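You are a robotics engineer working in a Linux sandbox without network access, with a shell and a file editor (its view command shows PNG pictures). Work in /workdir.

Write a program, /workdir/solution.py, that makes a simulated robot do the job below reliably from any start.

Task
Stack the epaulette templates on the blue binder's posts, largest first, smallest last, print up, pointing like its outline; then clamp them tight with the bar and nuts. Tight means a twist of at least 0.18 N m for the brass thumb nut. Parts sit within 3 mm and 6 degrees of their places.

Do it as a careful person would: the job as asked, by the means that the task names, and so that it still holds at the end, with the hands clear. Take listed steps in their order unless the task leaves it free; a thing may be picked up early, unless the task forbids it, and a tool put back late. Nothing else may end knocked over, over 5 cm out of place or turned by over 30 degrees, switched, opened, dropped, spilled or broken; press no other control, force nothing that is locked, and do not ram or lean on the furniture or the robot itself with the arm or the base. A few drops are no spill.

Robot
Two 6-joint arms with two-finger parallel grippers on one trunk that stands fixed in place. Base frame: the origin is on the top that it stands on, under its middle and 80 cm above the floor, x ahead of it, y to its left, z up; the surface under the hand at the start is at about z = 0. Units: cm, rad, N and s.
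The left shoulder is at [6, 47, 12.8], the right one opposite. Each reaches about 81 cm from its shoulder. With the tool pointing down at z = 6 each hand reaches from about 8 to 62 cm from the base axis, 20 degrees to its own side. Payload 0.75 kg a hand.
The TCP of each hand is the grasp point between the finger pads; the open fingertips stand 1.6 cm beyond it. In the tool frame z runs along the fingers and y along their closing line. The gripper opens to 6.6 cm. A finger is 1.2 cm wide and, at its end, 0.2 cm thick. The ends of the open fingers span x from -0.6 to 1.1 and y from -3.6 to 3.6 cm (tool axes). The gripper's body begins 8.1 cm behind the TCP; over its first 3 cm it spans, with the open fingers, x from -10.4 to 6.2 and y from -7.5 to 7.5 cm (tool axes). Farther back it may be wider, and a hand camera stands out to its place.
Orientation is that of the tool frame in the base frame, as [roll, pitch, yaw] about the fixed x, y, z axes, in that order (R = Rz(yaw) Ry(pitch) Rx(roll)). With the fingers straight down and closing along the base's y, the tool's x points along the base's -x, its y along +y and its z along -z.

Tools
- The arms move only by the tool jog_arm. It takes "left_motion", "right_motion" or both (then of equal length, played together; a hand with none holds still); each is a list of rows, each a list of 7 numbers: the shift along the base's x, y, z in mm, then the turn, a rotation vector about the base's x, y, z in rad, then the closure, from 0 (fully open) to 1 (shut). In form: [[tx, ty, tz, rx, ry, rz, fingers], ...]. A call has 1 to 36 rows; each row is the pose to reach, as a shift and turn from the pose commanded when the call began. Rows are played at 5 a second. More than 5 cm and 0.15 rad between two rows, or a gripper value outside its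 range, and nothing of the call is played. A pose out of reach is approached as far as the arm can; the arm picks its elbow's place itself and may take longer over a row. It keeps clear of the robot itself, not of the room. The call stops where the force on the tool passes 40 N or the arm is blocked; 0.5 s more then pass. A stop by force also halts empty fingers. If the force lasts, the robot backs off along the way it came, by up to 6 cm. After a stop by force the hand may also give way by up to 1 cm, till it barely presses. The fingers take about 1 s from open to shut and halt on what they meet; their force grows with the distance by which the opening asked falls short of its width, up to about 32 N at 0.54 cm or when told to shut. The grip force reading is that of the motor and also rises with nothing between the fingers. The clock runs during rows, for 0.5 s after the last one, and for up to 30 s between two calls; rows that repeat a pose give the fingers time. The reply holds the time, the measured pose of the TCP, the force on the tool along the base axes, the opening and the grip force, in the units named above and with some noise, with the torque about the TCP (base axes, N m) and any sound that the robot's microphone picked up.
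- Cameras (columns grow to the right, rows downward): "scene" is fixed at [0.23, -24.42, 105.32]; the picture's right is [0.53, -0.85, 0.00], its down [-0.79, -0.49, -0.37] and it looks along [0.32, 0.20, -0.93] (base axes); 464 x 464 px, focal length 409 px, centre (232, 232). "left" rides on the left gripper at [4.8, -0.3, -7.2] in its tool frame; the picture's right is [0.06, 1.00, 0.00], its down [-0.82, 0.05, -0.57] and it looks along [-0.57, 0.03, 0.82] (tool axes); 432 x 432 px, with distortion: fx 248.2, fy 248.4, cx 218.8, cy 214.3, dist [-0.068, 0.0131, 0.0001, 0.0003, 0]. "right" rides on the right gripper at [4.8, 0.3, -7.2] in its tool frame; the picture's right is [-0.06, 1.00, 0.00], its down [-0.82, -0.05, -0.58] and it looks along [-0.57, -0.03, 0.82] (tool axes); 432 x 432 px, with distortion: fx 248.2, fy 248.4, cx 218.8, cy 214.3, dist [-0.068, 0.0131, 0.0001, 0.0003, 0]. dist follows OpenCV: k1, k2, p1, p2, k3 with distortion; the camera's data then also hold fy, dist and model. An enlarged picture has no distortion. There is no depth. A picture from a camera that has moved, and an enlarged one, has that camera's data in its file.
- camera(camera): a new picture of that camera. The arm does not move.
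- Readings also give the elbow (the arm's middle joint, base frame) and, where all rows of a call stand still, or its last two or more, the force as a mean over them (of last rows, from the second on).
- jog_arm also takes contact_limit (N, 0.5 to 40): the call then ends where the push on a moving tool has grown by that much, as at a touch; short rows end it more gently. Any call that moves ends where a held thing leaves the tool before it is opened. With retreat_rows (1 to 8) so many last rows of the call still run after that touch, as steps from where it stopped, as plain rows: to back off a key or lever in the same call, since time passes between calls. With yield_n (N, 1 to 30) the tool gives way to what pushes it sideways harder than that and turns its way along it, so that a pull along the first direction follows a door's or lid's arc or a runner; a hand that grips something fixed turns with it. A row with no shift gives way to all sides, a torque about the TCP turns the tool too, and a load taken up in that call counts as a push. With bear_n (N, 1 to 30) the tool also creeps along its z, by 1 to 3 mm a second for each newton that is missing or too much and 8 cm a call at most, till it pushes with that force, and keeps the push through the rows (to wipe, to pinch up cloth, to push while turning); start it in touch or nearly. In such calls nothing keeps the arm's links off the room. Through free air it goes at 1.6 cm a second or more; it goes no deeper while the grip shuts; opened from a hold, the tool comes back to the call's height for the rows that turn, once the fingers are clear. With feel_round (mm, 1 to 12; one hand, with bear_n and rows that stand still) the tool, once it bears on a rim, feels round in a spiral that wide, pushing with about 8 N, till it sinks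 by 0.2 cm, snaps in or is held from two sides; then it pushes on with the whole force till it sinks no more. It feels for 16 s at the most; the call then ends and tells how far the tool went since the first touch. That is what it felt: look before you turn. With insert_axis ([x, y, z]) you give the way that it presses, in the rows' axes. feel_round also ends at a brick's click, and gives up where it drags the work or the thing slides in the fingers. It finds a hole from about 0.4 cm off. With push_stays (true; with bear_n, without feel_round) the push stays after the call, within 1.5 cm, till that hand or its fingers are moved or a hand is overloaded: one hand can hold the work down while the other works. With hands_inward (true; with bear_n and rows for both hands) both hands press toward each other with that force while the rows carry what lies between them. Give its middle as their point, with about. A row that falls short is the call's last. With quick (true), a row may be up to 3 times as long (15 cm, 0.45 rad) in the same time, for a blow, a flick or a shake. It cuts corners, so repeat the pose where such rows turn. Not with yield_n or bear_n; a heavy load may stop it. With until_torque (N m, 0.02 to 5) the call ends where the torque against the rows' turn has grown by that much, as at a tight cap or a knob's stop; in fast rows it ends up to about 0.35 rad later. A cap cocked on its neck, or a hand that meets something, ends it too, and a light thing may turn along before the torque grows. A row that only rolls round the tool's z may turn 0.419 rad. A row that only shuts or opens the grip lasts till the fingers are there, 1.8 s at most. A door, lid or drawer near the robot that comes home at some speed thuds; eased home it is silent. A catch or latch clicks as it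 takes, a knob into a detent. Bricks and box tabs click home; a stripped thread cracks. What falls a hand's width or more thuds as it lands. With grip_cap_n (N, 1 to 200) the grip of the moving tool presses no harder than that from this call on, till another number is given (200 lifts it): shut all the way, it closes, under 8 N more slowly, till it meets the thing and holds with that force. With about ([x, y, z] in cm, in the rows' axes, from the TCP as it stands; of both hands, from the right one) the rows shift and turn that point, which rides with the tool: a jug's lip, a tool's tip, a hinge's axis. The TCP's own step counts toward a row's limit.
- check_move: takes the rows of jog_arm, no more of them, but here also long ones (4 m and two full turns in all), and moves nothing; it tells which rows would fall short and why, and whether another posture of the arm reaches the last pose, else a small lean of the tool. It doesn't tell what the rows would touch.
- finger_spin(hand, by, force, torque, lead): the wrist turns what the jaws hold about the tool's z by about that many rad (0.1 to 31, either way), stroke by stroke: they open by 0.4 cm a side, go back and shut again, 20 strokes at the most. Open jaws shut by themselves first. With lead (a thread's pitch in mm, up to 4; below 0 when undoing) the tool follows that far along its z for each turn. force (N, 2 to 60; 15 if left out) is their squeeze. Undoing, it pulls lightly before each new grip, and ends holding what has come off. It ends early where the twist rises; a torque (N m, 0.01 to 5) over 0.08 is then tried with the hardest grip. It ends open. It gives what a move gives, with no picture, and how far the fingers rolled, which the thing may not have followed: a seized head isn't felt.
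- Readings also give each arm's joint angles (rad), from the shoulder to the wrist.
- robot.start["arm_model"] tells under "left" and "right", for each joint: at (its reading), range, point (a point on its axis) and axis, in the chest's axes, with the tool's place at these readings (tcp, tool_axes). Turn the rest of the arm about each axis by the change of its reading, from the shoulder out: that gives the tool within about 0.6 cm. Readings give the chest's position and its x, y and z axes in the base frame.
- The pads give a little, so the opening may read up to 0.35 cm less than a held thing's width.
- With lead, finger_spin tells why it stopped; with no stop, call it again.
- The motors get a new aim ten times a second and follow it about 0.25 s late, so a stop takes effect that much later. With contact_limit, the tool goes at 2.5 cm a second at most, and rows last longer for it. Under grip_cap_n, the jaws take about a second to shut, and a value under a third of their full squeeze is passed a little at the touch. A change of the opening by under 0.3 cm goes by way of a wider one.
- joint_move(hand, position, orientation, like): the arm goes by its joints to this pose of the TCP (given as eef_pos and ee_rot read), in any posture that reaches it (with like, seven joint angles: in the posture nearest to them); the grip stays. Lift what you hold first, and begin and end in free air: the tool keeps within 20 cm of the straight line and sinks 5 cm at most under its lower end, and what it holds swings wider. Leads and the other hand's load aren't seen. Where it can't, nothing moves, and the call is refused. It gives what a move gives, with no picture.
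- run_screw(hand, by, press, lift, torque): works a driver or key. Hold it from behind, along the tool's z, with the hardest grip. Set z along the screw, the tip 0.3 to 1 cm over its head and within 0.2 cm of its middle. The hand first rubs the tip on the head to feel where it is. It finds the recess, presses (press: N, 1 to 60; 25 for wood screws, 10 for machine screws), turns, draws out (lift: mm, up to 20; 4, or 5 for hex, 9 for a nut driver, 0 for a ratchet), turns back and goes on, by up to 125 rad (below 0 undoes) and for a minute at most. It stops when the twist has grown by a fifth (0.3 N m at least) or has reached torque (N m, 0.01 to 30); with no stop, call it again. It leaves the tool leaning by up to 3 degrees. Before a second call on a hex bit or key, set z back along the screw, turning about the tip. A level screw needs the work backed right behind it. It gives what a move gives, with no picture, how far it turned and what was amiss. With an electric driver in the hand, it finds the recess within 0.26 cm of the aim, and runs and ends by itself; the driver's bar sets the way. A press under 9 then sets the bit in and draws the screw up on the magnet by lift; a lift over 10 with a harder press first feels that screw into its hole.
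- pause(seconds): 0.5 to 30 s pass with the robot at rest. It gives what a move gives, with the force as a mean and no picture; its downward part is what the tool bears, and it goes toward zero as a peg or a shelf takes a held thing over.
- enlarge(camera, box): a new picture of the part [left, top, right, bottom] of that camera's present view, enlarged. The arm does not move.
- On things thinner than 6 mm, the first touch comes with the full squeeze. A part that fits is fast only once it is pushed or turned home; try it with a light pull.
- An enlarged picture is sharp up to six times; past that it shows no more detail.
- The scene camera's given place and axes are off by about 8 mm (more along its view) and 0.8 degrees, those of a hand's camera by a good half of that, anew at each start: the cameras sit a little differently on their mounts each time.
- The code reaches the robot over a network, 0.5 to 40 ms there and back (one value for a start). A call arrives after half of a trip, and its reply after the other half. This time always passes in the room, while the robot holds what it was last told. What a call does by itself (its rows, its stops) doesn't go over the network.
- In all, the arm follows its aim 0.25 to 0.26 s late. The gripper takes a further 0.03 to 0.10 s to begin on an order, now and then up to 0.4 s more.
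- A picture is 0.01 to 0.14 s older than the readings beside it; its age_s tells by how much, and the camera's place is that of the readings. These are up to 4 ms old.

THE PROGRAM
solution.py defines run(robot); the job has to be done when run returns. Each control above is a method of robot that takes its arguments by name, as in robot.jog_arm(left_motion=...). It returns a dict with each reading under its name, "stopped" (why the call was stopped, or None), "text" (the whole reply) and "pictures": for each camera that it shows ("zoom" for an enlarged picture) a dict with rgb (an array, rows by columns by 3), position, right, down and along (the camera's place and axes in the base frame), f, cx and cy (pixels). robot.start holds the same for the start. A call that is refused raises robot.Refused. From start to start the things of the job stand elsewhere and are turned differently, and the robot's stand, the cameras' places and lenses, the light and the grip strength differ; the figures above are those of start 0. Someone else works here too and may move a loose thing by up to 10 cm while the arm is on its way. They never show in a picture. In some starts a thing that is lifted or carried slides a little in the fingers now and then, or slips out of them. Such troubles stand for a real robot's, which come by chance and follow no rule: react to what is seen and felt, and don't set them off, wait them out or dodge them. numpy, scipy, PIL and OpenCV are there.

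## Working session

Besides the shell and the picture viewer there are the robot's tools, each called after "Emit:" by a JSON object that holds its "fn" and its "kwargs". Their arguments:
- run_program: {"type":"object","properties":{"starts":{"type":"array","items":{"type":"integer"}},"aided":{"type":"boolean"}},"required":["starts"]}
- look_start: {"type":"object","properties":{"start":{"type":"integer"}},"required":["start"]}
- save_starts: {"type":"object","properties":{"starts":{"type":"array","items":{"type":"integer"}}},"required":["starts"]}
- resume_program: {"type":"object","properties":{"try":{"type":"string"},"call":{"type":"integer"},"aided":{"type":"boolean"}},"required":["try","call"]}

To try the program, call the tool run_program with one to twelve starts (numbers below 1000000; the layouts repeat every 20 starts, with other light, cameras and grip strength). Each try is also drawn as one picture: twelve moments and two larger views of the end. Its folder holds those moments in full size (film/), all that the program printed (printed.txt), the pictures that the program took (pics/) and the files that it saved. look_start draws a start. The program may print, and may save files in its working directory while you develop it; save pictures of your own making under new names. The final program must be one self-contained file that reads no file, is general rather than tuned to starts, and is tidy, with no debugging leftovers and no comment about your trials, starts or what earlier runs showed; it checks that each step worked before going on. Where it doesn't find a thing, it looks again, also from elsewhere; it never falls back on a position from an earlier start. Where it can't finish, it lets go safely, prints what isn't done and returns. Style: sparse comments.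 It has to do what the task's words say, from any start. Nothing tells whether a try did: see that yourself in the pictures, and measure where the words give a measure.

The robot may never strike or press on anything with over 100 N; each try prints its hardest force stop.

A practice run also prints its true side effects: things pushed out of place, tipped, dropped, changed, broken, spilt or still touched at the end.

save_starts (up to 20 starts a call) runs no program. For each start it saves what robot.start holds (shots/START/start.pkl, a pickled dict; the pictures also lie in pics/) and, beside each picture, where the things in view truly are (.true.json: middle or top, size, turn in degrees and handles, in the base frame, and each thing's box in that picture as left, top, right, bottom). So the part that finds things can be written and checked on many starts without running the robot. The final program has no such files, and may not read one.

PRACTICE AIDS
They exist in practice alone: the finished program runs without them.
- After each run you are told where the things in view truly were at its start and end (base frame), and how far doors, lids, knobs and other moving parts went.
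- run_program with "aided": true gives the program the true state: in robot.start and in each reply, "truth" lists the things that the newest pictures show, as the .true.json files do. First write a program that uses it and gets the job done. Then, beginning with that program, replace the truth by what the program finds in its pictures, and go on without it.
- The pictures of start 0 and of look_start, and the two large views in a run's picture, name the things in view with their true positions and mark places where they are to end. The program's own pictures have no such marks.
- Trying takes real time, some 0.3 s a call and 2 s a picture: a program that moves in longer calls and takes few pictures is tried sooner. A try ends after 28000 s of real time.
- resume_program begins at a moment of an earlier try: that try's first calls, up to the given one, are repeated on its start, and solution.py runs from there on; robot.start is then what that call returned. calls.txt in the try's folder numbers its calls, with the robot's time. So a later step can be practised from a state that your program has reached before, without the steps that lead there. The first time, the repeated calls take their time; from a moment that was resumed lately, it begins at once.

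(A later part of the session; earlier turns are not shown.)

```bash
cd /workdir && cat src/d_arm.py src/e_find.py
```

```text
# ---------------------------------------------------------------- arms

JOINTS = [0, 1, 3, 4, 5, 6]
MAX_SPAN = 58.0
MAX_SAG = 0.05
# How far friction lets each joint trail its command, and how uncertain a small step of it is.
PLAY = np.array([0.004, 0.012, 0.006, 0.003, 0.0025, 0.004])
JERK = np.array([0.0012, 0.003, 0.003, 0.002, 0.002, 0.002])
# Spread of an arm's unknown errors: joint zeros, sag, base pose, camera mount.
ERROR_SPREAD = np.r_[np.radians([0.9, 0.4, 0.4, 2.5, 1.6, 3.2]), [0.003] * 4,
                     [0.35] * 3, [0.004] * 3, [0.4] * 3, [0.007] * 3]


class Arm:
    """One arm: its kinematics with calibrated errors, and moves that allow for joint friction."""

    def __init__(self, robot, side):
        self.robot, self.side, self.sign = robot, side, 1 if side == "left" else -1
        start, model = robot.start, robot.start["arm_model"][side]
        chest = Pose(start["chest position"], np.array(start["chest axes"], float).T)
        self.zero, self.range = np.array(model["at"])[JOINTS], np.array(model["range"])[JOINTS]
        self.pivots = chest(np.array(model["point"])[JOINTS])
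        self.axes = np.array(model["axis"])[JOINTS] @ chest.R.T
        self.axes /= np.linalg.norm(self.axes, axis=1)[:, None]
        self.home = chest @ Pose(model["tcp"], Rotation.from_matrix(np.array(model["tool_axes"]).T).as_matrix())
        self.roll_sign = np.sign(self.axes[5] @ self.home.R[:, 2])
        self.wrist = self.home.inv()(self.pivots[4])
        self.error = np.zeros(len(ERROR_SPREAD))
        self.play, self.lag = PLAY.copy(), np.zeros(6)
        self.closure = 0.0
        self.read(start)
        self.given_mount = self.chain(self.q)[0].inv() @ View(start["pictures"][side]).pose
        self.command, self.sag, self.adrift = self.q.copy(), np.zeros(6), True

    def anchor(self):
        """Gives the command afresh. After a stop it is known only roughly, and a roll would wobble."""
        pose, angles = self.chain(self.command)[0], np.array(self.reply[self.side + "_joint angles"])
        angles[JOINTS] = self.command
        self.call("joint_move", hand=self.side, position=pose.p.tolist(), like=angles.tolist(),
                  orientation=Rotation.from_matrix(pose.R).as_euler("xyz").tolist())
        self.lag, self.adrift = np.clip(self.command - self.q - self.sag, -self.play, self.play), False

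    def call(self, control, **arguments):
        try:
            self.read(getattr(self.robot, control)(**arguments))
        except self.robot.Refused as refusal:
            raise Trouble(f"a move of the {self.side} arm was refused: {refusal}") from None
        return self.reply["stopped"] or ("short of its aim" if "out of reach" in self.reply["text"] else None)

    def chain(self, q):
        """Tool pose and Jacobian of the ideal arm."""
        link, axes, pivots = Pose(), [], []
        for axis, pivot, angle in zip(self.axes, self.pivots, q - self.zero):
            axes.append(link.R @ axis)
            pivots.append(link(pivot))
            R = turn(axis * angle)
            link = link @ Pose(pivot - R @ pivot, R)
        tool = link @ self.home
        return tool, np.r_[np.cross(axes, tool.p - np.array(pivots)).T, np.array(axes).T]

    def true_chain(self, q, error=None):
        error = self.error if error is None else error
        q = q + error[:6]
        q[1:5] += error[6:10] * self.chain(q)[1][2, 1:5] / 30
        tool, jacobian = self.chain(q)
        return Pose(self.pivots[1]).nudged(error[10:16]) @ Pose(-self.pivots[1]) @ tool, jacobian

    def mount(self, error=None):
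        return self.given_mount.nudged((self.error if error is None else error)[16:])

    @property
    def tool(self):
        return self.true_chain(self.q)[0]

    @property
    def spin(self):
        """How far the tool is rolled about its z from looking away from the shoulder."""
        return self.q[5] * self.roll_sign

    @property
    def twist(self):
        """The torque that opposes a positive roll."""
        return -self.torque @ self.tool.R[:, 2]

    def facing(self, point, spin, lean=0.0):
        out = point - self.pivots[1]
        return pointing_down(np.arctan2(out[1], out[0]) - spin, lean)

    def solve(self, pose, q, chain=None):
        for _ in range(40):
            tool, jacobian = (chain or self.true_chain)(q)
            miss = pose.minus(tool)
            if np.abs(miss).max() < 2e-5:
                return q
            step = np.linalg.lstsq(jacobian, miss, rcond=1e-5)[0]
            q = q + step * min(1, 0.5 / np.abs(step[:5]).max())
        return None

    def span(self, pose):
        return norm(pose(self.wrist) - self.pivots[1])

    def posture(self, pose, margin=0.06):
        """Elbow-up joint angles for this tool pose, or None where it is out of reach."""
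        if self.span(pose) > MAX_SPAN + 1.5:
            return None
        out = pose(self.wrist) - self.pivots[1]
        q = np.array([np.arctan2(out[1], out[0]) * self.axes[0, 2], 0.2, 1.4, 0, 1.5, 0])
        tool, jacobian = self.true_chain(q)
        q[5] = rotvec(pose.R @ tool.R.T) @ jacobian[3:, 5]
        q = self.solve(pose, q)
        if q is None:
            return None
        q[5] = (q[5] + np.pi) % (2 * np.pi) - np.pi
        return q if np.all((q > self.range[:, 0] + margin) & (q < self.range[:, 1] - margin)) else None

    def reaches(self, *poses):
        return all(self.span(pose) < MAX_SPAN and self.posture(pose, 0.15) is not None for pose in poses)

    def above(self, pose, height):
        """The pose lifted to that height, and drawn toward the shoulder as far as the reach asks."""
        pose = pose.raised(max(height - pose.p[2], 0))
        out = pose(self.wrist) - self.pivots[1]
        excess = norm(out[:2]) - np.sqrt((MAX_SPAN + 1) ** 2 - out[2] ** 2)
        return Pose(pose.p - max(excess, 0) * out * (1, 1, 0) / norm(out[:2]), pose.R)

    def read(self, reply):
        side = self.side
        tool = Pose(reply[side + "_eef_pos"], Rotation.from_euler("xyz", reply[side + "_ee_rot"]).as_matrix())
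        angles = np.array(reply[side + "_joint angles"])[JOINTS]
        q = self.solve(tool, angles, self.chain)
        self.q = angles if q is None else q
        self.force, self.torque = np.array(reply[side + "_force"]), np.array(reply[side + "_torque"])
        self.width, self.reply = reply[side + "_width"], reply

    def motion(self, rows):
        return {self.side + "_motion": [[*(10 * row[:3]).tolist(), *row[3:].tolist(), self.closure] for row in rows]}

    def play_rows(self, rows, command, **options):
        stopped = self.call("jog_arm", **self.motion(rows), **options)
        self.command = self.q + self.sag if stopped else command
        self.adrift |= bool(stopped)
        return stopped

    def clears_body(self, pose):
        """Whether the robot lets the hand come down to the pose, with some room to spare."""
        inward = (self.pivots[1] - pose.p) * (1, 1, 0)
        ends = self.posture(self.above(pose, POST_Z + 4)), self.posture(Pose(pose.p + 0.6 * (inward / norm(inward) - UP), pose.R))
        if any(q is None for q in ends):
            return False
        origin = self.chain(self.command)[0]
        rows = [self.chain(q + self.sag)[0].minus(origin) for q in (*np.linspace(self.q, ends[0], 9)[1:], ends[1])]
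        try:
            return "robot's body" not in self.robot.check_move(**self.motion(rows))["text"]
        except self.robot.Refused:
            return True

    def follow(self, path, rest=0, pressing=False, **options):
        """Plays joint angles. Each joint's command leads it by its friction lag, on the side it moves to."""
        start, lag, last, rows = self.q, self.lag.copy(), self.q.copy(), [np.zeros(6)]
        origin = self.chain(self.command)[0]
        for q in path:
            moves = np.abs(q - last) > 0.0007
            lag[moves] = (np.sign(q - last) * self.play)[moves]
            last[moves] = q[moves]
            row = self.chain(last + lag + self.sag)[0].minus(origin)
            pieces = int(max(norm((row - rows[-1])[:3]) / 4.8, norm((row - rows[-1])[3:]) / 0.145)) + 1
            rows += list(np.linspace(rows[-1], row, pieces + 1)[1:])
        rows = [0.6 * rows[1], rows[1]] if len(rows) == 2 and rest > 1 else rows[1:]
        stopped = self.play_rows(rows + rows[-1:] * rest, last + lag + self.sag, **options)
        if stopped or pressing:
            self.lag = np.zeros(6) if stopped else lag
            return stopped
        short = np.where(np.abs(last - start) < 0.05, last - self.q, 0)
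        if rest > 1 and np.abs(last - start).max() < 0.05 and norm(self.force) < 8:
            learnt = self.play + 0.12 * np.sign(lag) * short * (lag * self.lag < 0)
            self.play = np.clip(learnt, 0.5 * PLAY, 1.8 * PLAY)
        self.lag = np.clip(lag + short, -self.play, self.play)
        self.sag = np.clip(self.command - self.q - self.lag, -MAX_SAG, MAX_SAG)
        return None

    def relax(self):
        """Takes the friction lag out of the command, so that the joints don't creep."""
        self.lag = np.zeros(6)
        self.follow([self.q])

    def roll(self, angle, step=0.4, rest=0, **options):
        """Turns the tool about its own z, which takes the last joint alone."""
        origin, count = self.chain(self.command)[0], int(abs(angle) / step) + 1
        rows = list(np.outer(np.arange(1, count + 1) / count, np.r_[0, 0, 0, origin.R[:, 2] * angle]))
        command = self.command + np.r_[np.zeros(5), angle * self.roll_sign]
        command = self.solve(origin @ level(0, 0, 0, angle), command, self.chain)
        stopped = self.play_rows(rows + rows[-1:] * rest, command, **options)
        self.lag = np.clip(self.command - self.q - self.sag, -self.play, self.play)
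        return stopped

    def line(self, pose, step=3.0):
        """Joint path that takes the tool straight to the pose."""
        goal = self.posture(pose)
        if goal is None:
            raise Trouble(f"the {self.side} hand cannot reach {np.round(pose.p, 1)}")
        here, path = self.tool, []
        d = pose.minus(here)
        swing = max(norm(d[3:]), abs(goal[5] - self.q[5]) - abs(goal[0] - self.q[0]))
        count = int(max(norm(d[:3]) / step, swing / 0.1)) + 1
        for s in np.arange(1, count + 1) / count:
            q = self.q + s * (goal - self.q)
            straight = self.solve(Pose(here.p + s * d[:3], self.true_chain(q)[0].R), q)
            path.append(q if straight is None else straight)
        return path

    def move(self, pose, step=3.0, rest=0, **options):
        path = self.line(pose, step)
        while path:
            stopped = self.follow(path[:26], rest if len(path) <= 26 else 0, **options)
            if stopped:
                return stopped
            path = path[26:]
        return None

    def expect_no(self, stop):
        if stop:
            raise Trouble(f"the {self.side} arm was {stop}")

    def go(self, pose, **options):
        self.expect_no(self.move(pose, **options))

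    def step(self, pose, point=(0, 0, 0), weights=(1, 1, 1, 4, 4, 4), within=0.0, pressing=False):
        """A small step toward the pose, by those joints that will bring the tool's point nearest."""
        tool, jacobian = self.true_chain(self.q)
        arm = tool.R @ point
        jacobian = np.r_[jacobian[:3] + np.cross(jacobian[3:].T, arm).T, jacobian[3:]] * np.c_[list(weights)]
        miss = (pose @ Pose(point)).minus(tool @ Pose(point)) * weights
        best, change = norm(miss) ** 2, None
        if norm(miss) < within:
            return False
        for free in map(np.array, product((False, True), repeat=6)):
            dq = np.zeros(6)
            dq[free] = np.linalg.lstsq(jacobian[:, free], miss, rcond=1e-4)[0] if free.any() else 0
            doubt = free * JERK * np.where(dq * self.lag < 0, 1.5, 1) + 0.05 * np.abs(dq)
            cost = norm(jacobian @ dq - miss) ** 2 + norm(jacobian * doubt) ** 2
            if cost < best - 1e-9:
                best, change = cost, dq
        if change is None:
            return False
        if np.abs(change).max() > 0.06:
            self.go(pose, step=1.0, rest=2, pressing=pressing)
        else:
            self.expect_no(self.follow([self.q + change], 2, pressing))
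        return True

    def wiggle(self, pose, shift):
        """Sweeps the tool to either side of the pose, which presses it on something."""
        poses = [Pose(pose.p + s * shift, pose.R) for s in (0.5, 1, 0.5, 0, -0.5, -1, -0.5, 0)]
        self.expect_no(self.follow([self.solve(pose, self.q) for pose in poses], 2, pressing=True))

    def settle(self, pose, within, tries=4, **options):
        for _ in range(tries):
            if not self.step(pose, within=within, **options):
                break
            print("    trim", mm(self.tool.minus(pose)), self.force)  #DBG
            if norm(self.force) > 12:
                break

    def aim_width(self, width):
        """Sets the opening that the fingers take during the next move."""
        self.closure = float(np.clip(1 - width / 6.6, 0, 1))

    def grip(self, width, rest=1, **options):
        self.aim_width(width)
        return self.roll(0.0, rest=rest, **options)

    def look(self):
        picture = self.robot.camera(camera=self.side)["pictures"][self.side]
        tool = self.tool
        view = View(picture, tool @ self.mount())
        view.hide_fingers(tool, self.width)
        return view


class Calibration:
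    """Least-squares estimate of both arms' errors and the binder's pose from pictures."""

    def __init__(self, arms, binder):
        self.arms, self.first = arms, binder
        self.offset, self.sightings = np.zeros(3), []

    def binder(self, offset=None):
        x, y, yaw = self.offset if offset is None else offset
        return self.first.nudged(np.array([x, y, 0, 0, 0, yaw]))

    def loosen(self):
        """Lets the binder have moved since the sightings so far."""
        self.sightings = [(k, lambda error, _, miss=miss, then=self.offset: miss(error, then), whiten)
                          for k, miss, whiten in self.sightings]

    def add_binder(self, arm, view, fit):
        q, seen = arm.q.copy(), view.pose.inv() @ fit.pose

        def miss(error, offset):
            return (arm.true_chain(q, error)[0] @ arm.mount(error) @ seen).minus(self.binder(offset))

        self.add(arm, miss, fit.covariance + np.diag(np.repeat([0.025, 0.002], 3) ** 2))

    def add_fingers(self, arm, view, fit):
        seen, axes = view.pose.inv() @ fit.pose, np.kron(np.eye(2), fit.pose.R)

        def miss(error, offset):
            return (arm.mount(error) @ seen).minus(Pose())

        self.add(arm, miss, axes.T @ fit.covariance @ axes + np.diag(np.repeat([0.03, 0.01], 3) ** 2))

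    def add(self, arm, miss, covariance):
        self.sightings.append((self.arms.index(arm), miss, np.linalg.inv(np.linalg.cholesky(covariance))))
        n = len(ERROR_SPREAD)
        prior = np.diag(np.r_[2.0, 2.0, 0.2, ERROR_SPREAD, ERROR_SPREAD] ** -2.0)
        x = np.concatenate([self.offset] + [a.error for a in self.arms])
        for _ in range(3 if len(self.sightings) < 16 else 1):
            information, pull = prior.copy(), prior @ x
            for k, misses, whiten in self.sightings:
                own = np.r_[0:3, 3 + k * n:3 + (k + 1) * n]
                values = np.array([misses(y[3:], y[:3]) for y in x[own] + 1e-5 * np.eye(n + 4, n + 3, -1)]) @ whiten.T
                jacobian = (values[1:] - values[0]) / 1e-5
                weight = 1 / max(1.0, norm(values[0]) / 5) if misses is not miss else 1.0
                information[np.ix_(own, own)] += weight * jacobian @ jacobian.T
                pull[own] += weight * jacobian @ values[0]
            x = x - np.linalg.solve(information, pull)
        self.offset = x[:3]
        for k, a in enumerate(self.arms):
            a.error = x[3 + k * n:3 + (k + 1) * n]


# ---------------------------------------------------------------- finding things

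TABLE_TILES = [(x, y) for x in (22, 50) for y in (6, 34, -22)]
TILE_REACH = 15.0
CLOSE_TILES = [(x, y) for y in (0, 18, -18, 34, -34) for x in (34, 18, 50)]
ALL_ROUND = np.radians(np.arange(0, 360, 4))
NUT_HEIGHTS = (BOARD_Z + NUT_HEIGHT, NUT_HEIGHT)


def around(value, spread, count):
    return value + np.linspace(-spread, spread, count)


def identify_template(view, guess, slack):
    """Which template lies near the guess, and its fit."""
    fits = []
    for shape in TEMPLATES:
        pose = view.match(shape, guess.p, 1.2, [guess.p[2]], around(guess.yaw, 0.06, 5))[0][1]
        fits.append(view.fit(shape, pose, slack))
    k = int(np.argmax([fit.support for fit in fits]))
    return TEMPLATES[k], fits[k]


def spot_flat_parts(view, centre, reach, heights=(1.8,), slack=(0.3, 0.3, 0.3, 0.02, 0.02, 0.05)):
    """The (shape, fit) pairs of the templates and the bar that the view shows."""
    guesses = [hit for k in (1, 4) for hit in view.match(TEMPLATES[k], centre, reach, heights, ALL_ROUND, 5, 6)]
    found = []
    for score, pose in sorted(guesses, key=lambda hit: -hit[0]):
        if score > 0.36 and all(norm((pose.p - fit.pose.p)[:2]) > 3.2 for _, fit in found):
            shape, fit = identify_template(view, pose, slack)
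            if fit.good(0.6):
                found.append((shape, fit))
    score, pose = view.match(BAR, centre, reach, np.add(heights, 0.4), ALL_ROUND[:45], 7)[0]
    fit = view.fit(BAR, pose, slack)
    if score > 0.45 and fit.good(0.55):
        found.append((BAR, fit))
    return found


def fit_held(view, shape, pose):
    """A flat part between the fingers, where it can have slid along its length and tipped."""
    tips = [Pose((0, 0, z), turn((0, pitch, 0))) for pitch in (0, -0.12, 0.12, -0.25, 0.25) for z in (0, -0.4, 0.4)]
    slides = [Pose((x, 0, 0)) for x in sorted(np.arange(-8, 9) * 0.4, key=abs)]
    for changes in (tips, slides, tips, slides):
        fit = view.best_fit(shape.mark, [pose @ change for change in changes], (0.3, 0.08, 0.25, 0.02, 0.1, 0.015),
                            enough=0.88)
        if fit.good(0.88):
            break
        x, _, z, _, pitch, _ = (pose.inv() @ fit.pose).minus(Pose())
        pose = pose @ Pose((x, 0, z), turn((0, pitch, 0)))
    return fit


def dark_spots(view, centre, reach, z, count):
    """Places on the plane z where something the size of the nut's bore is darker than all round it."""
    scale, low = 8, np.asarray(centre[:2]) - reach - 1
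    rgb, clear = view.flatten(low, low + 2 * reach + 2, z, scale)
    light = np.log(cv2.GaussianBlur(rgb.mean(2), (0, 0), 1.0) + 15)
    ring = cv2.circle(np.zeros((13, 13), np.uint8), (6, 6), 6, 1)
    depth = (cv2.erode(light, ring) - light) * cv2.erode(clear, ring) * (cv2.blur(rgb[..., 0], (13, 13)) > 45)
    for _ in range(count):
        _, top, _, spot = cv2.minMaxLoc(depth)
        if top > 0.15:
            yield np.r_[low + np.array(spot) / scale, z]
        cv2.circle(depth, spot, scale, 0.0, -1)


def fit_nut(view, guesses, slack=(0.4, 0.4, 0.4, 0.003, 0.003, 0.01)):
    pixels = view.focal[0] / norm(guesses[0].p - view.pose.p)
    return view.best_fit(NUT, guesses, slack, np.maximum(pixels * np.array([0.3, 0.2, 0.15, 0.14]), 2), 0.78)


def identify_nut(view, bore, heights):
    """The fit of a nut whose bore is seen at this point: level at one of the heights, or else tilted."""
    sight = bore - view.pose.p
    points = [bore + sight * (z - bore[2]) / sight[2] for z in heights]
    fit = max((fit_nut(view, [Pose(p)], (0.3, 0.3, 0.02, 0.003, 0.003, 0.01)) for p in points),
              key=lambda fit: fit.support)
    if fit.support < 0.7:
        guesses = [Pose(points[0], turn(tilt * axis)) for tilt in (0.35, 0.8, 1.2) for axis in circle_edges(0, 1, 8)[0]]
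        tilted = fit_nut(view, [g for g in guesses if g.R[:, 2] @ sight < -0.35 * norm(sight)], (0.4, 0.2))
        if tilted.support > fit.support + 0.15:
            return tilted
    return fit


def is_brass(colours):
    red, green, blue = np.median(colours, 0)
    return blue < 0.8 * min(red, green) or min(red, green, blue) > 190


def is_nut(view, fit):
    """A fair fit does where the face is evenly shaded."""
    points = fit.pose(NUT.face)
    if not (fit.good(0.55, 0.6) and is_brass(view.colours(points))):
        return False
    light = np.log(view.colours(points).mean(1) + 15)
    plane = np.c_[NUT.face[:, :2], np.ones(len(points))][view.shows(view.project(points))]
    return fit.support > 0.7 or np.abs(plane @ np.linalg.lstsq(plane, light, rcond=None)[0] - light).mean() < 0.03


def spot_nuts(view, centre, reach, heights=NUT_HEIGHTS):
    bores = [bore for bore in dark_spots(view, centre, reach, np.mean(heights), 6)
             if is_brass(view.colours(NUT.face + bore))]
    return [(NUT, fit) for fit in (identify_nut(view, bore, heights) for bore in bores) if is_nut(view, fit)]


def merge(sightings):
    """The point that best agrees with (camera, point) pairs, each surer across its sight than along it."""
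    sights = [(point - camera) / norm(point - camera) for camera, point in sightings]
    weights = [np.eye(3) - 0.97 * np.outer(sight, sight) for sight in sights]
    return np.linalg.solve(sum(weights), sum(w @ point for w, (_, point) in zip(weights, sightings)))


def roughness(view, points):
    """How much edge the picture shows at these points; a bare surface shows little."""
    light = np.log(cv2.GaussianBlur(view.rgb, (0, 0), 1.5) + 40)
    slope = np.hypot(cv2.Sobel(light, -1, 1, 0), cv2.Sobel(light, -1, 0, 1)).mean(2) / 8
    uv = view.project(points)
    return np.where(view.shows(uv), map_coordinates(slope, [uv[..., 1], uv[..., 0]], order=1), 0.01)


class SceneCamera:
    def __init__(self, robot):
        self.robot = robot
        self.shift = np.zeros(3)
        self.whole = View(robot.start["pictures"]["scene"])

    def look(self):
        self.whole = View(self.robot.camera(camera="scene")["pictures"]["scene"])
        return self.whole

    def enlarge(self, centre, reach):
        """Enlarged view of a square of the table, or None where that is out of the picture."""
        uv = self.whole.project(np.c_[rectangle(reach, reach) + centre[:2], np.ones(4)] - self.shift)
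        rows, columns = self.whole.clear.shape
        low, high = np.maximum(uv.min(0), 0), np.minimum(uv.max(0), (columns, rows))
        if np.any(high - low < 24):
            return None
        reply = self.robot.enlarge(camera="scene", box=[int(v) for v in (*low, *high)])
        view = View(reply["pictures"]["zoom"])
        view.pose = Pose(view.pose.p + self.shift, view.pose.R)
        return view
```

```bash
cd /workdir && cat src/f_job.py src/g_flats.py
```

```text
# ---------------------------------------------------------------- the work place

class Spot:
    """Where a part was seen. Only a close look tells the templates' sizes apart for sure."""

    def __init__(self, shape, pose, sure=False):
        self.shape, self.pose, self.sure = shape, pose, sure


class Bench:
    """The arms, the cameras and what they have found."""

    def __init__(self, robot):
        self.arms = [Arm(robot, "left"), Arm(robot, "right")]
        self.scene = SceneCamera(robot)
        self.calibration, self.busy, self.taken_from = None, None, None
        self.spots, self.stacked, self.capped = [], [], []

    @property
    def binder(self):
        return self.calibration.binder()

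    @property
    def top(self):
        return PLATE_Z + sum(shape.thickness for shape in self.stacked)

    def on_posts(self, z):
        return self.binder.raised(z - PLATE_Z)

    def post(self, side):
        return self.on_posts(POST_Z)((side * HOLE_X, 0, 0))

    def stack_corners(self):
        heights = np.cumsum([shape.thickness for shape in self.stacked])
        return self.binder([(*corner, z) for shape, z in zip(self.stacked, heights) for corner in shape.corners])

    def travel(self, arm, pose, rest=0):
        """Goes to the pose, over the posts where the way is long."""
        here = arm.tool
        if norm((pose.p - here.p)[:2]) > 3 or norm(pose.minus(here)[3:]) > 0.4:
            height = max(POST_Z + 4.0, min(pose.p[2], here.p[2]))
            for via in (here, pose):
                above = arm.above(via, height)
                if above.p[2] > via.p[2] + 0.8:
                    arm.go(above)
        arm.go(pose, rest=rest)

    def park(self, arm, wide=False):
        if wide:
            self.travel(arm, Pose((30, 52 * arm.sign, 25), DOWN))
        else:
            self.travel(arm, Pose((28, 44 * arm.sign, 19), pointing_down(np.pi / 2 * arm.sign)))
        if self.busy is arm:
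            self.busy = None

    def take_turn(self, arm):
        if self.busy not in (None, arm):
            self.park(self.busy)
        self.busy = arm
        if arm.adrift:
            arm.anchor()

    def can_come_down(self, arm, pose):
        self.take_turn(arm)
        return arm.clears_body(pose)

    def clear_view(self):
        for arm in self.arms:
            if arm.tool.p[1] * arm.sign < 50:
                self.park(arm, wide=True)

    def overlook(self, point, distance):
        """Brings an open hand to that distance from the point, with its camera above it."""
        arms = sorted(self.arms, key=lambda arm: norm(point - arm.pivots[1]) - 4 * (arm is self.busy))
        for lean, arm, spin in product((0.3, 0.15, 0.45, 0.6), arms, (0, 1, -1, 2, -2, 2.7, -2.7)):
            axes = arm.facing(point, spin, lean)
            pose = Pose(point - distance * axes[:, 2], axes)
            if arm.reaches(pose):
                self.take_turn(arm)
                arm.closure = 0.0
                self.travel(arm, pose, rest=3)
                return arm
        raise Trouble(f"no hand reaches over {np.round(point)}")

    def let_go(self):
        """Frees the busy hand and lifts it. What it still holds goes back where it was taken from."""
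        arm = self.busy
        if arm is None:
            return
        if self.taken_from is not None:
            arm.grip(0, rest=3)
            if arm.width > 1:
                try:
                    self.travel(arm, self.taken_from.raised(1.5), rest=1)
                    arm.go(self.taken_from.raised(0.3), step=0.5, rest=1)
                except Trouble:
                    pass
            self.taken_from = None
        if arm.closure == 1 and arm.width > 1:
            arm.grip(arm.width + 1.4)
        arm.move(arm.above(arm.tool, POST_Z + 4.5))

    def find_binder(self):
        for _ in range(3):
            self.clear_view()
            score, pose = self.scene.look().match(PLATE, (35, 0), np.array([27, 42]), [PLATE_Z],
                                                  np.radians(np.arange(0, 180, 4)), 4)[0]
            if score > 0.45:
                view = self.scene.enlarge(pose.p, 11)
                yaws = np.r_[around(pose.yaw, 0.09, 7), around(pose.yaw + np.pi, 0.09, 7)]
                score, pose = view.match(OUTLINE, pose.p, 1.5, [PLATE_Z], yaws)[0]
                print("binder", score, pose.p, np.degrees(pose.yaw))  #DBG
                if score > 0.3:
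                    return pose
        raise Trouble("the binder was not found")

    def sight_binder(self, arm, reach=0.0, moved=False):
        """Looks at the binder's outline and refines the calibration with it."""
        view, guess = arm.look(), self.binder
        plate = copy(view)
        if self.stacked:
            plate.clear = view.clear.copy()
            plate.hide(self.stack_corners())
        fit = plate.fit(OUTLINE, guess)
        if reach > 0 or not fit.good(0.6):
            guess = view.match(OUTLINE, guess.p, reach or 3, around(PLATE_Z, 1.2, 5), around(guess.yaw, 0.2, 15))[0][1]
            fit = plate.fit(OUTLINE, plate.fit(OUTLINE, guess, (0.8, 0.08), (12, 9, 6)).pose)
        print(f"  binder {arm.side} {fit.support:.2f} {fit.seen:.2f}", mm(fit.pose.minus(self.binder)))  #DBG
        miss = fit.pose.minus(self.binder)
        found = fit.good(0.6) and (reach > 0 or (abs(miss[2]) < 0.5 and norm(miss[3:5]) < 0.06))
        if found:
            if moved or (self.stacked and norm(miss[:2]) > 0.3):
                self.calibration.loosen()
            self.calibration.add_binder(arm, view, fit)
        return view, found

    def sight_fingers(self, arm, view):
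        view.clear[3:-3, 3:-3] = 1
        fit = view.fit(Fingers(arm.width), view.pose @ arm.mount().inv(), (0.5, 0.004), (24, 16, 10, 6, 4, 2.5, 2))
        if fit.good(0.6):
            self.calibration.add_fingers(arm, view, fit)

    def calibrate(self, arm):
        self.take_turn(arm)
        arm.closure, good = 0.0, 0
        for height, spin, lean in ((15, 0, 0.45), (12, -1.3, 0.3), (11.5, -0.6, 0.0), (10.5, 0, 0.3)):
            while True:
                axes = pointing_down(arm.sign * np.pi / 2, lean) @ turn(-arm.sign * spin * UP)
                pose = Pose(self.binder.p + (0, 0, height - PLATE_Z), axes)
                if arm.reaches(pose) or lean > 0.75:
                    break
                lean += 0.05
            self.travel(arm, pose, rest=4)
            view, found = self.sight_binder(arm, 4.0 if good == 0 else 1.5)
            good += found
            if found and good <= 2:
                self.sight_fingers(arm, view)
        if good < 2:
            raise Trouble(f"the {arm.side} hand's camera does not find the binder")
        print("  errors", np.degrees(arm.error[:6]).round(1), arm.error[16:19].round(2), self.binder.p.round(2), np.degrees(self.binder.yaw).round(1))  #DBG

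    def prepare(self):
        for arm in self.arms:
            arm.anchor()
        first = self.find_binder()
        self.calibration = Calibration(self.arms, first)
        for arm in self.arms:
            self.calibrate(arm)
        self.scene.shift = self.binder.p - first.p

    def note(self, shape, pose, sure=False):
        """Keeps a sighting, unless a surer one stands for the same thing."""
        same = [spot for spot in self.spots if norm((spot.pose.p - pose.p)[:2]) < 2.0]
        if sure or not any(spot.sure for spot in same):
            print("  noted", shape.name, pose.p, f"{np.degrees(pose.yaw):.0f} {np.degrees(pose.tilt):.0f}", sure) if not same or sure else 0  #DBG
            self.spots = [spot for spot in self.spots if spot not in same] + [Spot(shape, pose, sure)]

    def note_all(self, view, shape, centre, reach, close=False):
        """Notes the parts of the shape's kind that the view shows, but for those on the binder."""
        if shape is NUT:
            found, done = spot_nuts(view, centre, reach), [self.post(side) for side in self.capped]
        else:
            found = spot_flat_parts(view, centre, reach, *[(1.3, 2.1), (0.5, 0.08)] * close)
            done = [self.binder.p] * bool(self.stacked)
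        for other, fit in found:
            if all(norm((fit.pose.p - place)[:2]) > 3 for place in done):
                self.note(other, fit.pose, close and fit.good(0.85))

    def survey(self, shape):
        """Searches the table with the scene camera."""
        self.clear_view()
        for centre in TABLE_TILES:
            view = self.scene.enlarge(centre, TILE_REACH + 6)
            if view is not None:
                self.note_all(view, shape, centre, TILE_REACH)

    def scan(self, shape, centre):
        """Searches a part of the table with a hand's camera."""
        try:
            arm = self.overlook(np.r_[centre, BOARD_Z], 15)
        except Trouble:
            return
        self.note_all(arm.look(), shape, centre, 13, True)

    def likeliest(self, shape):
        def doubt(spot):
            if spot.shape is shape:
                return -spot.sure
            if spot.sure or shape not in TEMPLATES or spot.shape not in TEMPLATES:
                return np.inf
            return abs(TEMPLATES.index(spot.shape) - TEMPLATES.index(shape) + 0.2)

        return min((spot for spot in self.spots if doubt(spot) < 2.5), key=doubt, default=None)

    def candidates(self, shape):
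        """The spots where the part may lie. When they run out, the table is searched again."""
        scans = [partial(self.scan, centre=centre) for centre in CLOSE_TILES]
        for search in [None, self.survey] + scans + [self.survey]:
            if search:
                search(shape)
            for _ in range(8):
                spot = self.likeliest(shape)
                if spot is None:
                    break
                self.spots.remove(spot)
                yield spot
        raise Lost(f"the {shape.name} was not found")

    def grasp(self, arm, shape, pose):
        """Sets the open fingers down round a part and shuts them."""
        arm.settle(pose.raised(0.4), 0.3, 2)
        arm.settle(pose, 0.12, 3)
        print("  at grasp", mm(arm.tool.minus(pose)), arm.force)  #DBG
        self.taken_from = arm.tool
        arm.grip(0, grip_cap_n=200)
        print("  width", arm.width, shape.width, arm.reply[arm.side + "_finger_force"])  #DBG
        if abs(arm.width - shape.width) > 0.6:
            raise Trouble(f"the fingers missed the {shape.name}")

    def release(self, arm):
        arm.grip(arm.width + 1.5)
        self.taken_from = None

    def lower_past(self, arm, touching, point, lever, gaps):
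        """Lowers the hand past the pose where what it holds could come to rest on the posts."""
        options = dict(point=point, weights=(1, 1, 1, 3, 3, lever))
        arm.settle(touching.raised(0.4), 0.1, 3, **options)
        for gap in gaps:
            arm.step(touching.raised(gap), pressing=gap < 0, **options)
            print(f"  gap {gap}", mm((arm.tool @ Pose(point)).minus(touching.raised(gap) @ Pose(point))), arm.force)  #DBG


# ---------------------------------------------------------------- templates and bar

def flat_grasp(shape, place, flip, lean):
    """Tool pose in the part's frame: tips across its width, past its lower face where there is room."""
    axes = pointing_down(flip * np.pi, lean)
    under = place.p[2] - shape.thickness
    room = under - (BOARD_Z if under > BOARD_Z - 0.4 else 0.0)
    past = -0.15 if shape is BAR else np.clip(room - 0.1, -0.02, 0.25)
    tips = np.array([0 if shape is BAR else -0.4, 0, TIP_HALF * abs(np.sin(lean)) - shape.thickness - past])
    return Pose(tips - axes @ (TIP_X, 0, TIP_Z), axes)


class Stacker:
    """Puts the templates and the bar on the posts."""

    def __init__(self, bench):
        self.bench = bench

    def plan(self, shape, place):
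        """The arm and grasp, as upright as may be, that reach both the part and the posts."""
        bench = self.bench
        arms = sorted(bench.arms, key=lambda arm: norm(place.p - arm.pivots[1]))
        ends = place, place.raised(7), bench.on_posts(PLATE_Z), bench.on_posts(POST_Z + 2.5)
        for outward, arm, lean in product((False, True), arms, (0.15, 0.25, 0.35, 0.45, 0.55, 0.65)):
            grasp = flat_grasp(shape, place, (arm.sign * np.sin(bench.binder.yaw) < 0) != outward, lean)
            if arm.reaches(*[end @ grasp for end in ends]) and bench.can_come_down(arm, place @ grasp):
                print("  plan", arm.side, outward, lean) if outward or lean > 0.15 else 0  #DBG
                return arm, grasp
        raise Trouble(f"the {shape.name} is out of reach")

    def aligned(self, shape, pose):
        """The pose with noise in its tilt dropped, and the bar's ends named as at the binder."""
        if shape is BAR and np.cos(pose.yaw - self.bench.binder.yaw) < 0:
            pose = pose @ level(0, 0, 0, np.pi)
        return level(*pose.p, pose.yaw) if pose.tilt < 0.04 else pose

    def sight(self, view, shape, guess, reach):
        """What lies near the guess, as (shape, pose), or None."""
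        slack = (0.4, 0.04)
        if guess.p[2] > self.bench.top and norm((guess.p - self.bench.binder.p)[:2]) < 4:
            found, fit = shape, view.best_fit(shape.mark, [guess], slack)
        else:
            heights = (0.0, -0.8) if reach > 2 else (0.0,)
            pose = guess @ view.within(guess).match(shape, (0, 0), reach, heights, around(0, 0.12, 9))[0][1]
            found, fit = (shape, view.fit(shape, pose, slack)) if shape is BAR else identify_template(view, pose, slack)
        print(f"  sight {found.name} {fit.support:.2f} {fit.seen:.2f}", fit.pose.p.round(2), np.degrees([fit.pose.yaw, fit.pose.tilt]).round(1))  #DBG
        return (found, self.aligned(found, fit.pose)) if fit.good() else None

    def locate(self, shape):
        """Finds the part with a hand's camera."""
        bench = self.bench
        for spot in bench.candidates(shape):
            guess = spot.pose if spot.sure else level(*spot.pose.p[:2], PAD_Z + shape.thickness, spot.pose.yaw)
            guess = self.aligned(spot.shape, guess)
            arm, grasp = self.plan(shape, guess)
            bench.take_turn(arm)
            arm.closure = 0.0
            bench.travel(arm, guess.raised(7) @ grasp, rest=3)
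            view = arm.look()
            seen = self.sight(view, shape, guess, 2.5)
            if seen is None:
                bench.note_all(view, shape, guess.p, 12, True)
            elif seen[0] is shape:
                return seen[1]
            else:
                bench.note(*seen, True)

    def pick(self, shape):
        bench = self.bench
        place = self.locate(shape)
        arm, grasp = self.plan(shape, place)
        bench.take_turn(arm)
        arm.aim_width(shape.width + 1.5)
        bench.travel(arm, place.raised(1.5) @ grasp, rest=3)
        seen = self.sight(arm.look(), shape, place, 1.0)
        if seen is None or seen[0] is not shape:
            raise Trouble(f"the {shape.name} is not where it was")
        bench.grasp(arm, shape, seen[1] @ grasp)
        return arm, arm.tool.inv() @ seen[1]

    def sight_held(self, arm, shape, hold):
        """The part's pose in the hand."""
        fit = fit_held(arm.look(), shape, arm.tool @ hold)
        print(f"  held {fit.support:.2f} {fit.seen:.2f}", mm(((arm.tool @ hold).inv() @ fit.pose).minus(Pose())))  #DBG
        if not fit.good(0.6 if shape is BAR else 0.75, 0.4):
            raise Trouble(f"the {shape.name} is not seen in the hand")
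        return arm.tool.inv() @ fit.pose

    def tool_for(self, shape, hold, z):
        """The tool pose that centres the held part on the posts, with its lower face at height z."""
        return self.bench.on_posts(z + shape.thickness) @ hold.inv()

    def has_passed(self, arm, shape, hold, z):
        """Whether both holes are round the posts, with their lower rims below height z."""
        rims = self.bench.on_posts(z).inv()((arm.tool @ hold)([(x, 0, -shape.thickness) for x in (-HOLE_X, HOLE_X)]))
        print("  holes", rims.ravel())  #DBG
        return rims[:, 2].max() < 0 and np.abs(rims[:, :2] - [(-HOLE_X, 0), (HOLE_X, 0)]).max() < 0.5

    def pass_tips(self, arm, shape, hold):
        """Brings the holes over the posts' tips."""
        above = self.tool_for(shape, hold, POST_Z + 2.0)
        arm.go(arm.above(arm.tool, above.p[2]), step=2.0)
        arm.go(above)
        for shift in SEEKING:
            arm.go(self.tool_for(shape, hold, POST_Z + 1.2), step=1.0, rest=3)
            hold = self.sight_held(arm, shape, hold)
            touching = self.tool_for(shape, hold, POST_Z).nudged(np.r_[shift, 0, 0, 0, 0])
            self.bench.lower_past(arm, touching, hold.p, HOLE_X, (0.0, -0.5, -1.0))
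            hold = self.sight_held(arm, shape, hold)
            if self.has_passed(arm, shape, hold, POST_Z - 0.45):
                return hold
            arm.go(arm.tool.raised(1.5), step=0.8)
        raise Trouble(f"the {shape.name} does not go over the posts")

    def pass_shoulders(self, arm, shape, hold):
        """Works the holes onto the posts' shafts, which they fit closely."""
        for angles in np.radians([(90, 0), (45, 135), (0, 90), (135, 45)]):
            touching = self.tool_for(shape, hold, SHOULDER_Z)
            touching = touching.nudged(OFFSET())  #DBG
            self.bench.lower_past(arm, touching, hold.p, HOLE_X, (0.0, -0.45))
            for angle in angles:
                if not self.has_passed(arm, shape, hold, SHOULDER_Z - 0.25):
                    arm.wiggle(touching.raised(-0.45), self.bench.binder.R @ turn(angle * UP) @ (0.45, 0, 0))
                    print("  wiggle", mm(arm.tool.minus(touching)), arm.force)  #DBG
            hold = self.sight_held(arm, shape, hold)
            if self.has_passed(arm, shape, hold, SHOULDER_Z - 0.15):
                return hold
        raise Trouble(f"the {shape.name} does not go down the posts")

    def set_down(self, arm, shape, hold):
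        """Lets go just above the stack."""
        start = arm.tool
        ends = np.r_[hold([(x, 0, -shape.thickness) for x in (-HOLE_X, HOLE_X)]),
                     [(TIP_X + x, 0, TIP_Z) for x in (-TIP_HALF, TIP_HALF)]]
        depth = start(ends)[:, 2].min() - self.bench.top - 0.4
        for dz in np.linspace(0, depth, int(depth / 1.5) + 2)[1:] if depth > 0.1 else ():
            arm.go(start.raised(-dz), step=0.6, rest=1)
            print(f"  down {dz:.1f}", mm(arm.tool.minus(start.raised(-dz))), arm.force)  #DBG
        self.bench.release(arm)
        arm.go(arm.above(start, POST_Z + 4.0), step=1.5, rest=3)

    def is_seated(self, arm, shape):
        """Whether the part lies on the stack. Where it hangs higher up, that is noted."""
        bench = self.bench
        view, _ = bench.sight_binder(arm)
        seat, slack, reaches = bench.on_posts(bench.top + shape.thickness), (0.1, 0.1, 0.04, 0.004, 0.004, 0.02), (3, 2.5, 2)
        fit = view.fit(shape.mark, seat, slack, reaches)
        beneath = view.fit(bench.stacked[-1].mark, bench.on_posts(bench.top), slack, reaches).support if bench.stacked else 0
        print(f"  placed {fit.support:.2f} {fit.seen:.2f} beneath {beneath:.2f}", mm(fit.pose.minus(seat)))  #DBG
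        if fit.good(max(0.6, beneath + 0.1), 0.4):
            return True
        hits = view.match(shape, seat.p, 4, np.arange(POST_Z + shape.thickness, seat.p[2] + 0.7, -0.5), ALL_ROUND, 6, 3)
        guesses = [bench.on_posts(z + shape.thickness) for z in (SHOULDER_Z, POST_Z)] + [pose for _, pose in hits]
        fit = view.best_fit(shape.mark, guesses, (0.5, 0.1))
        if fit.good(0.75) and fit.pose.p[2] > SHOULDER_Z:
            bench.note(shape, fit.pose, True)
        return False

    def stack(self, shape):
        bench = self.bench
        for _ in range(6):
            trouble = None
            try:
                arm, hold = self.pick(shape)
                self.set_down(arm, shape, self.pass_shoulders(arm, shape, self.pass_tips(arm, shape, hold)))
            except Trouble as caught:
                print("TROUBLE", caught)  #DBG
                trouble = caught
                bench.let_go()
                arm = bench.overlook(bench.on_posts(POST_Z).p, 4.5)
            if self.is_seated(arm, shape):
                bench.stacked.append(shape)
                return
            if not any(spot.sure and spot.shape is shape for spot in bench.spots):
                if isinstance(trouble, Lost):
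                    raise trouble
                bench.survey(shape)
        raise Trouble(f"the {shape.name} is not on the posts")
```

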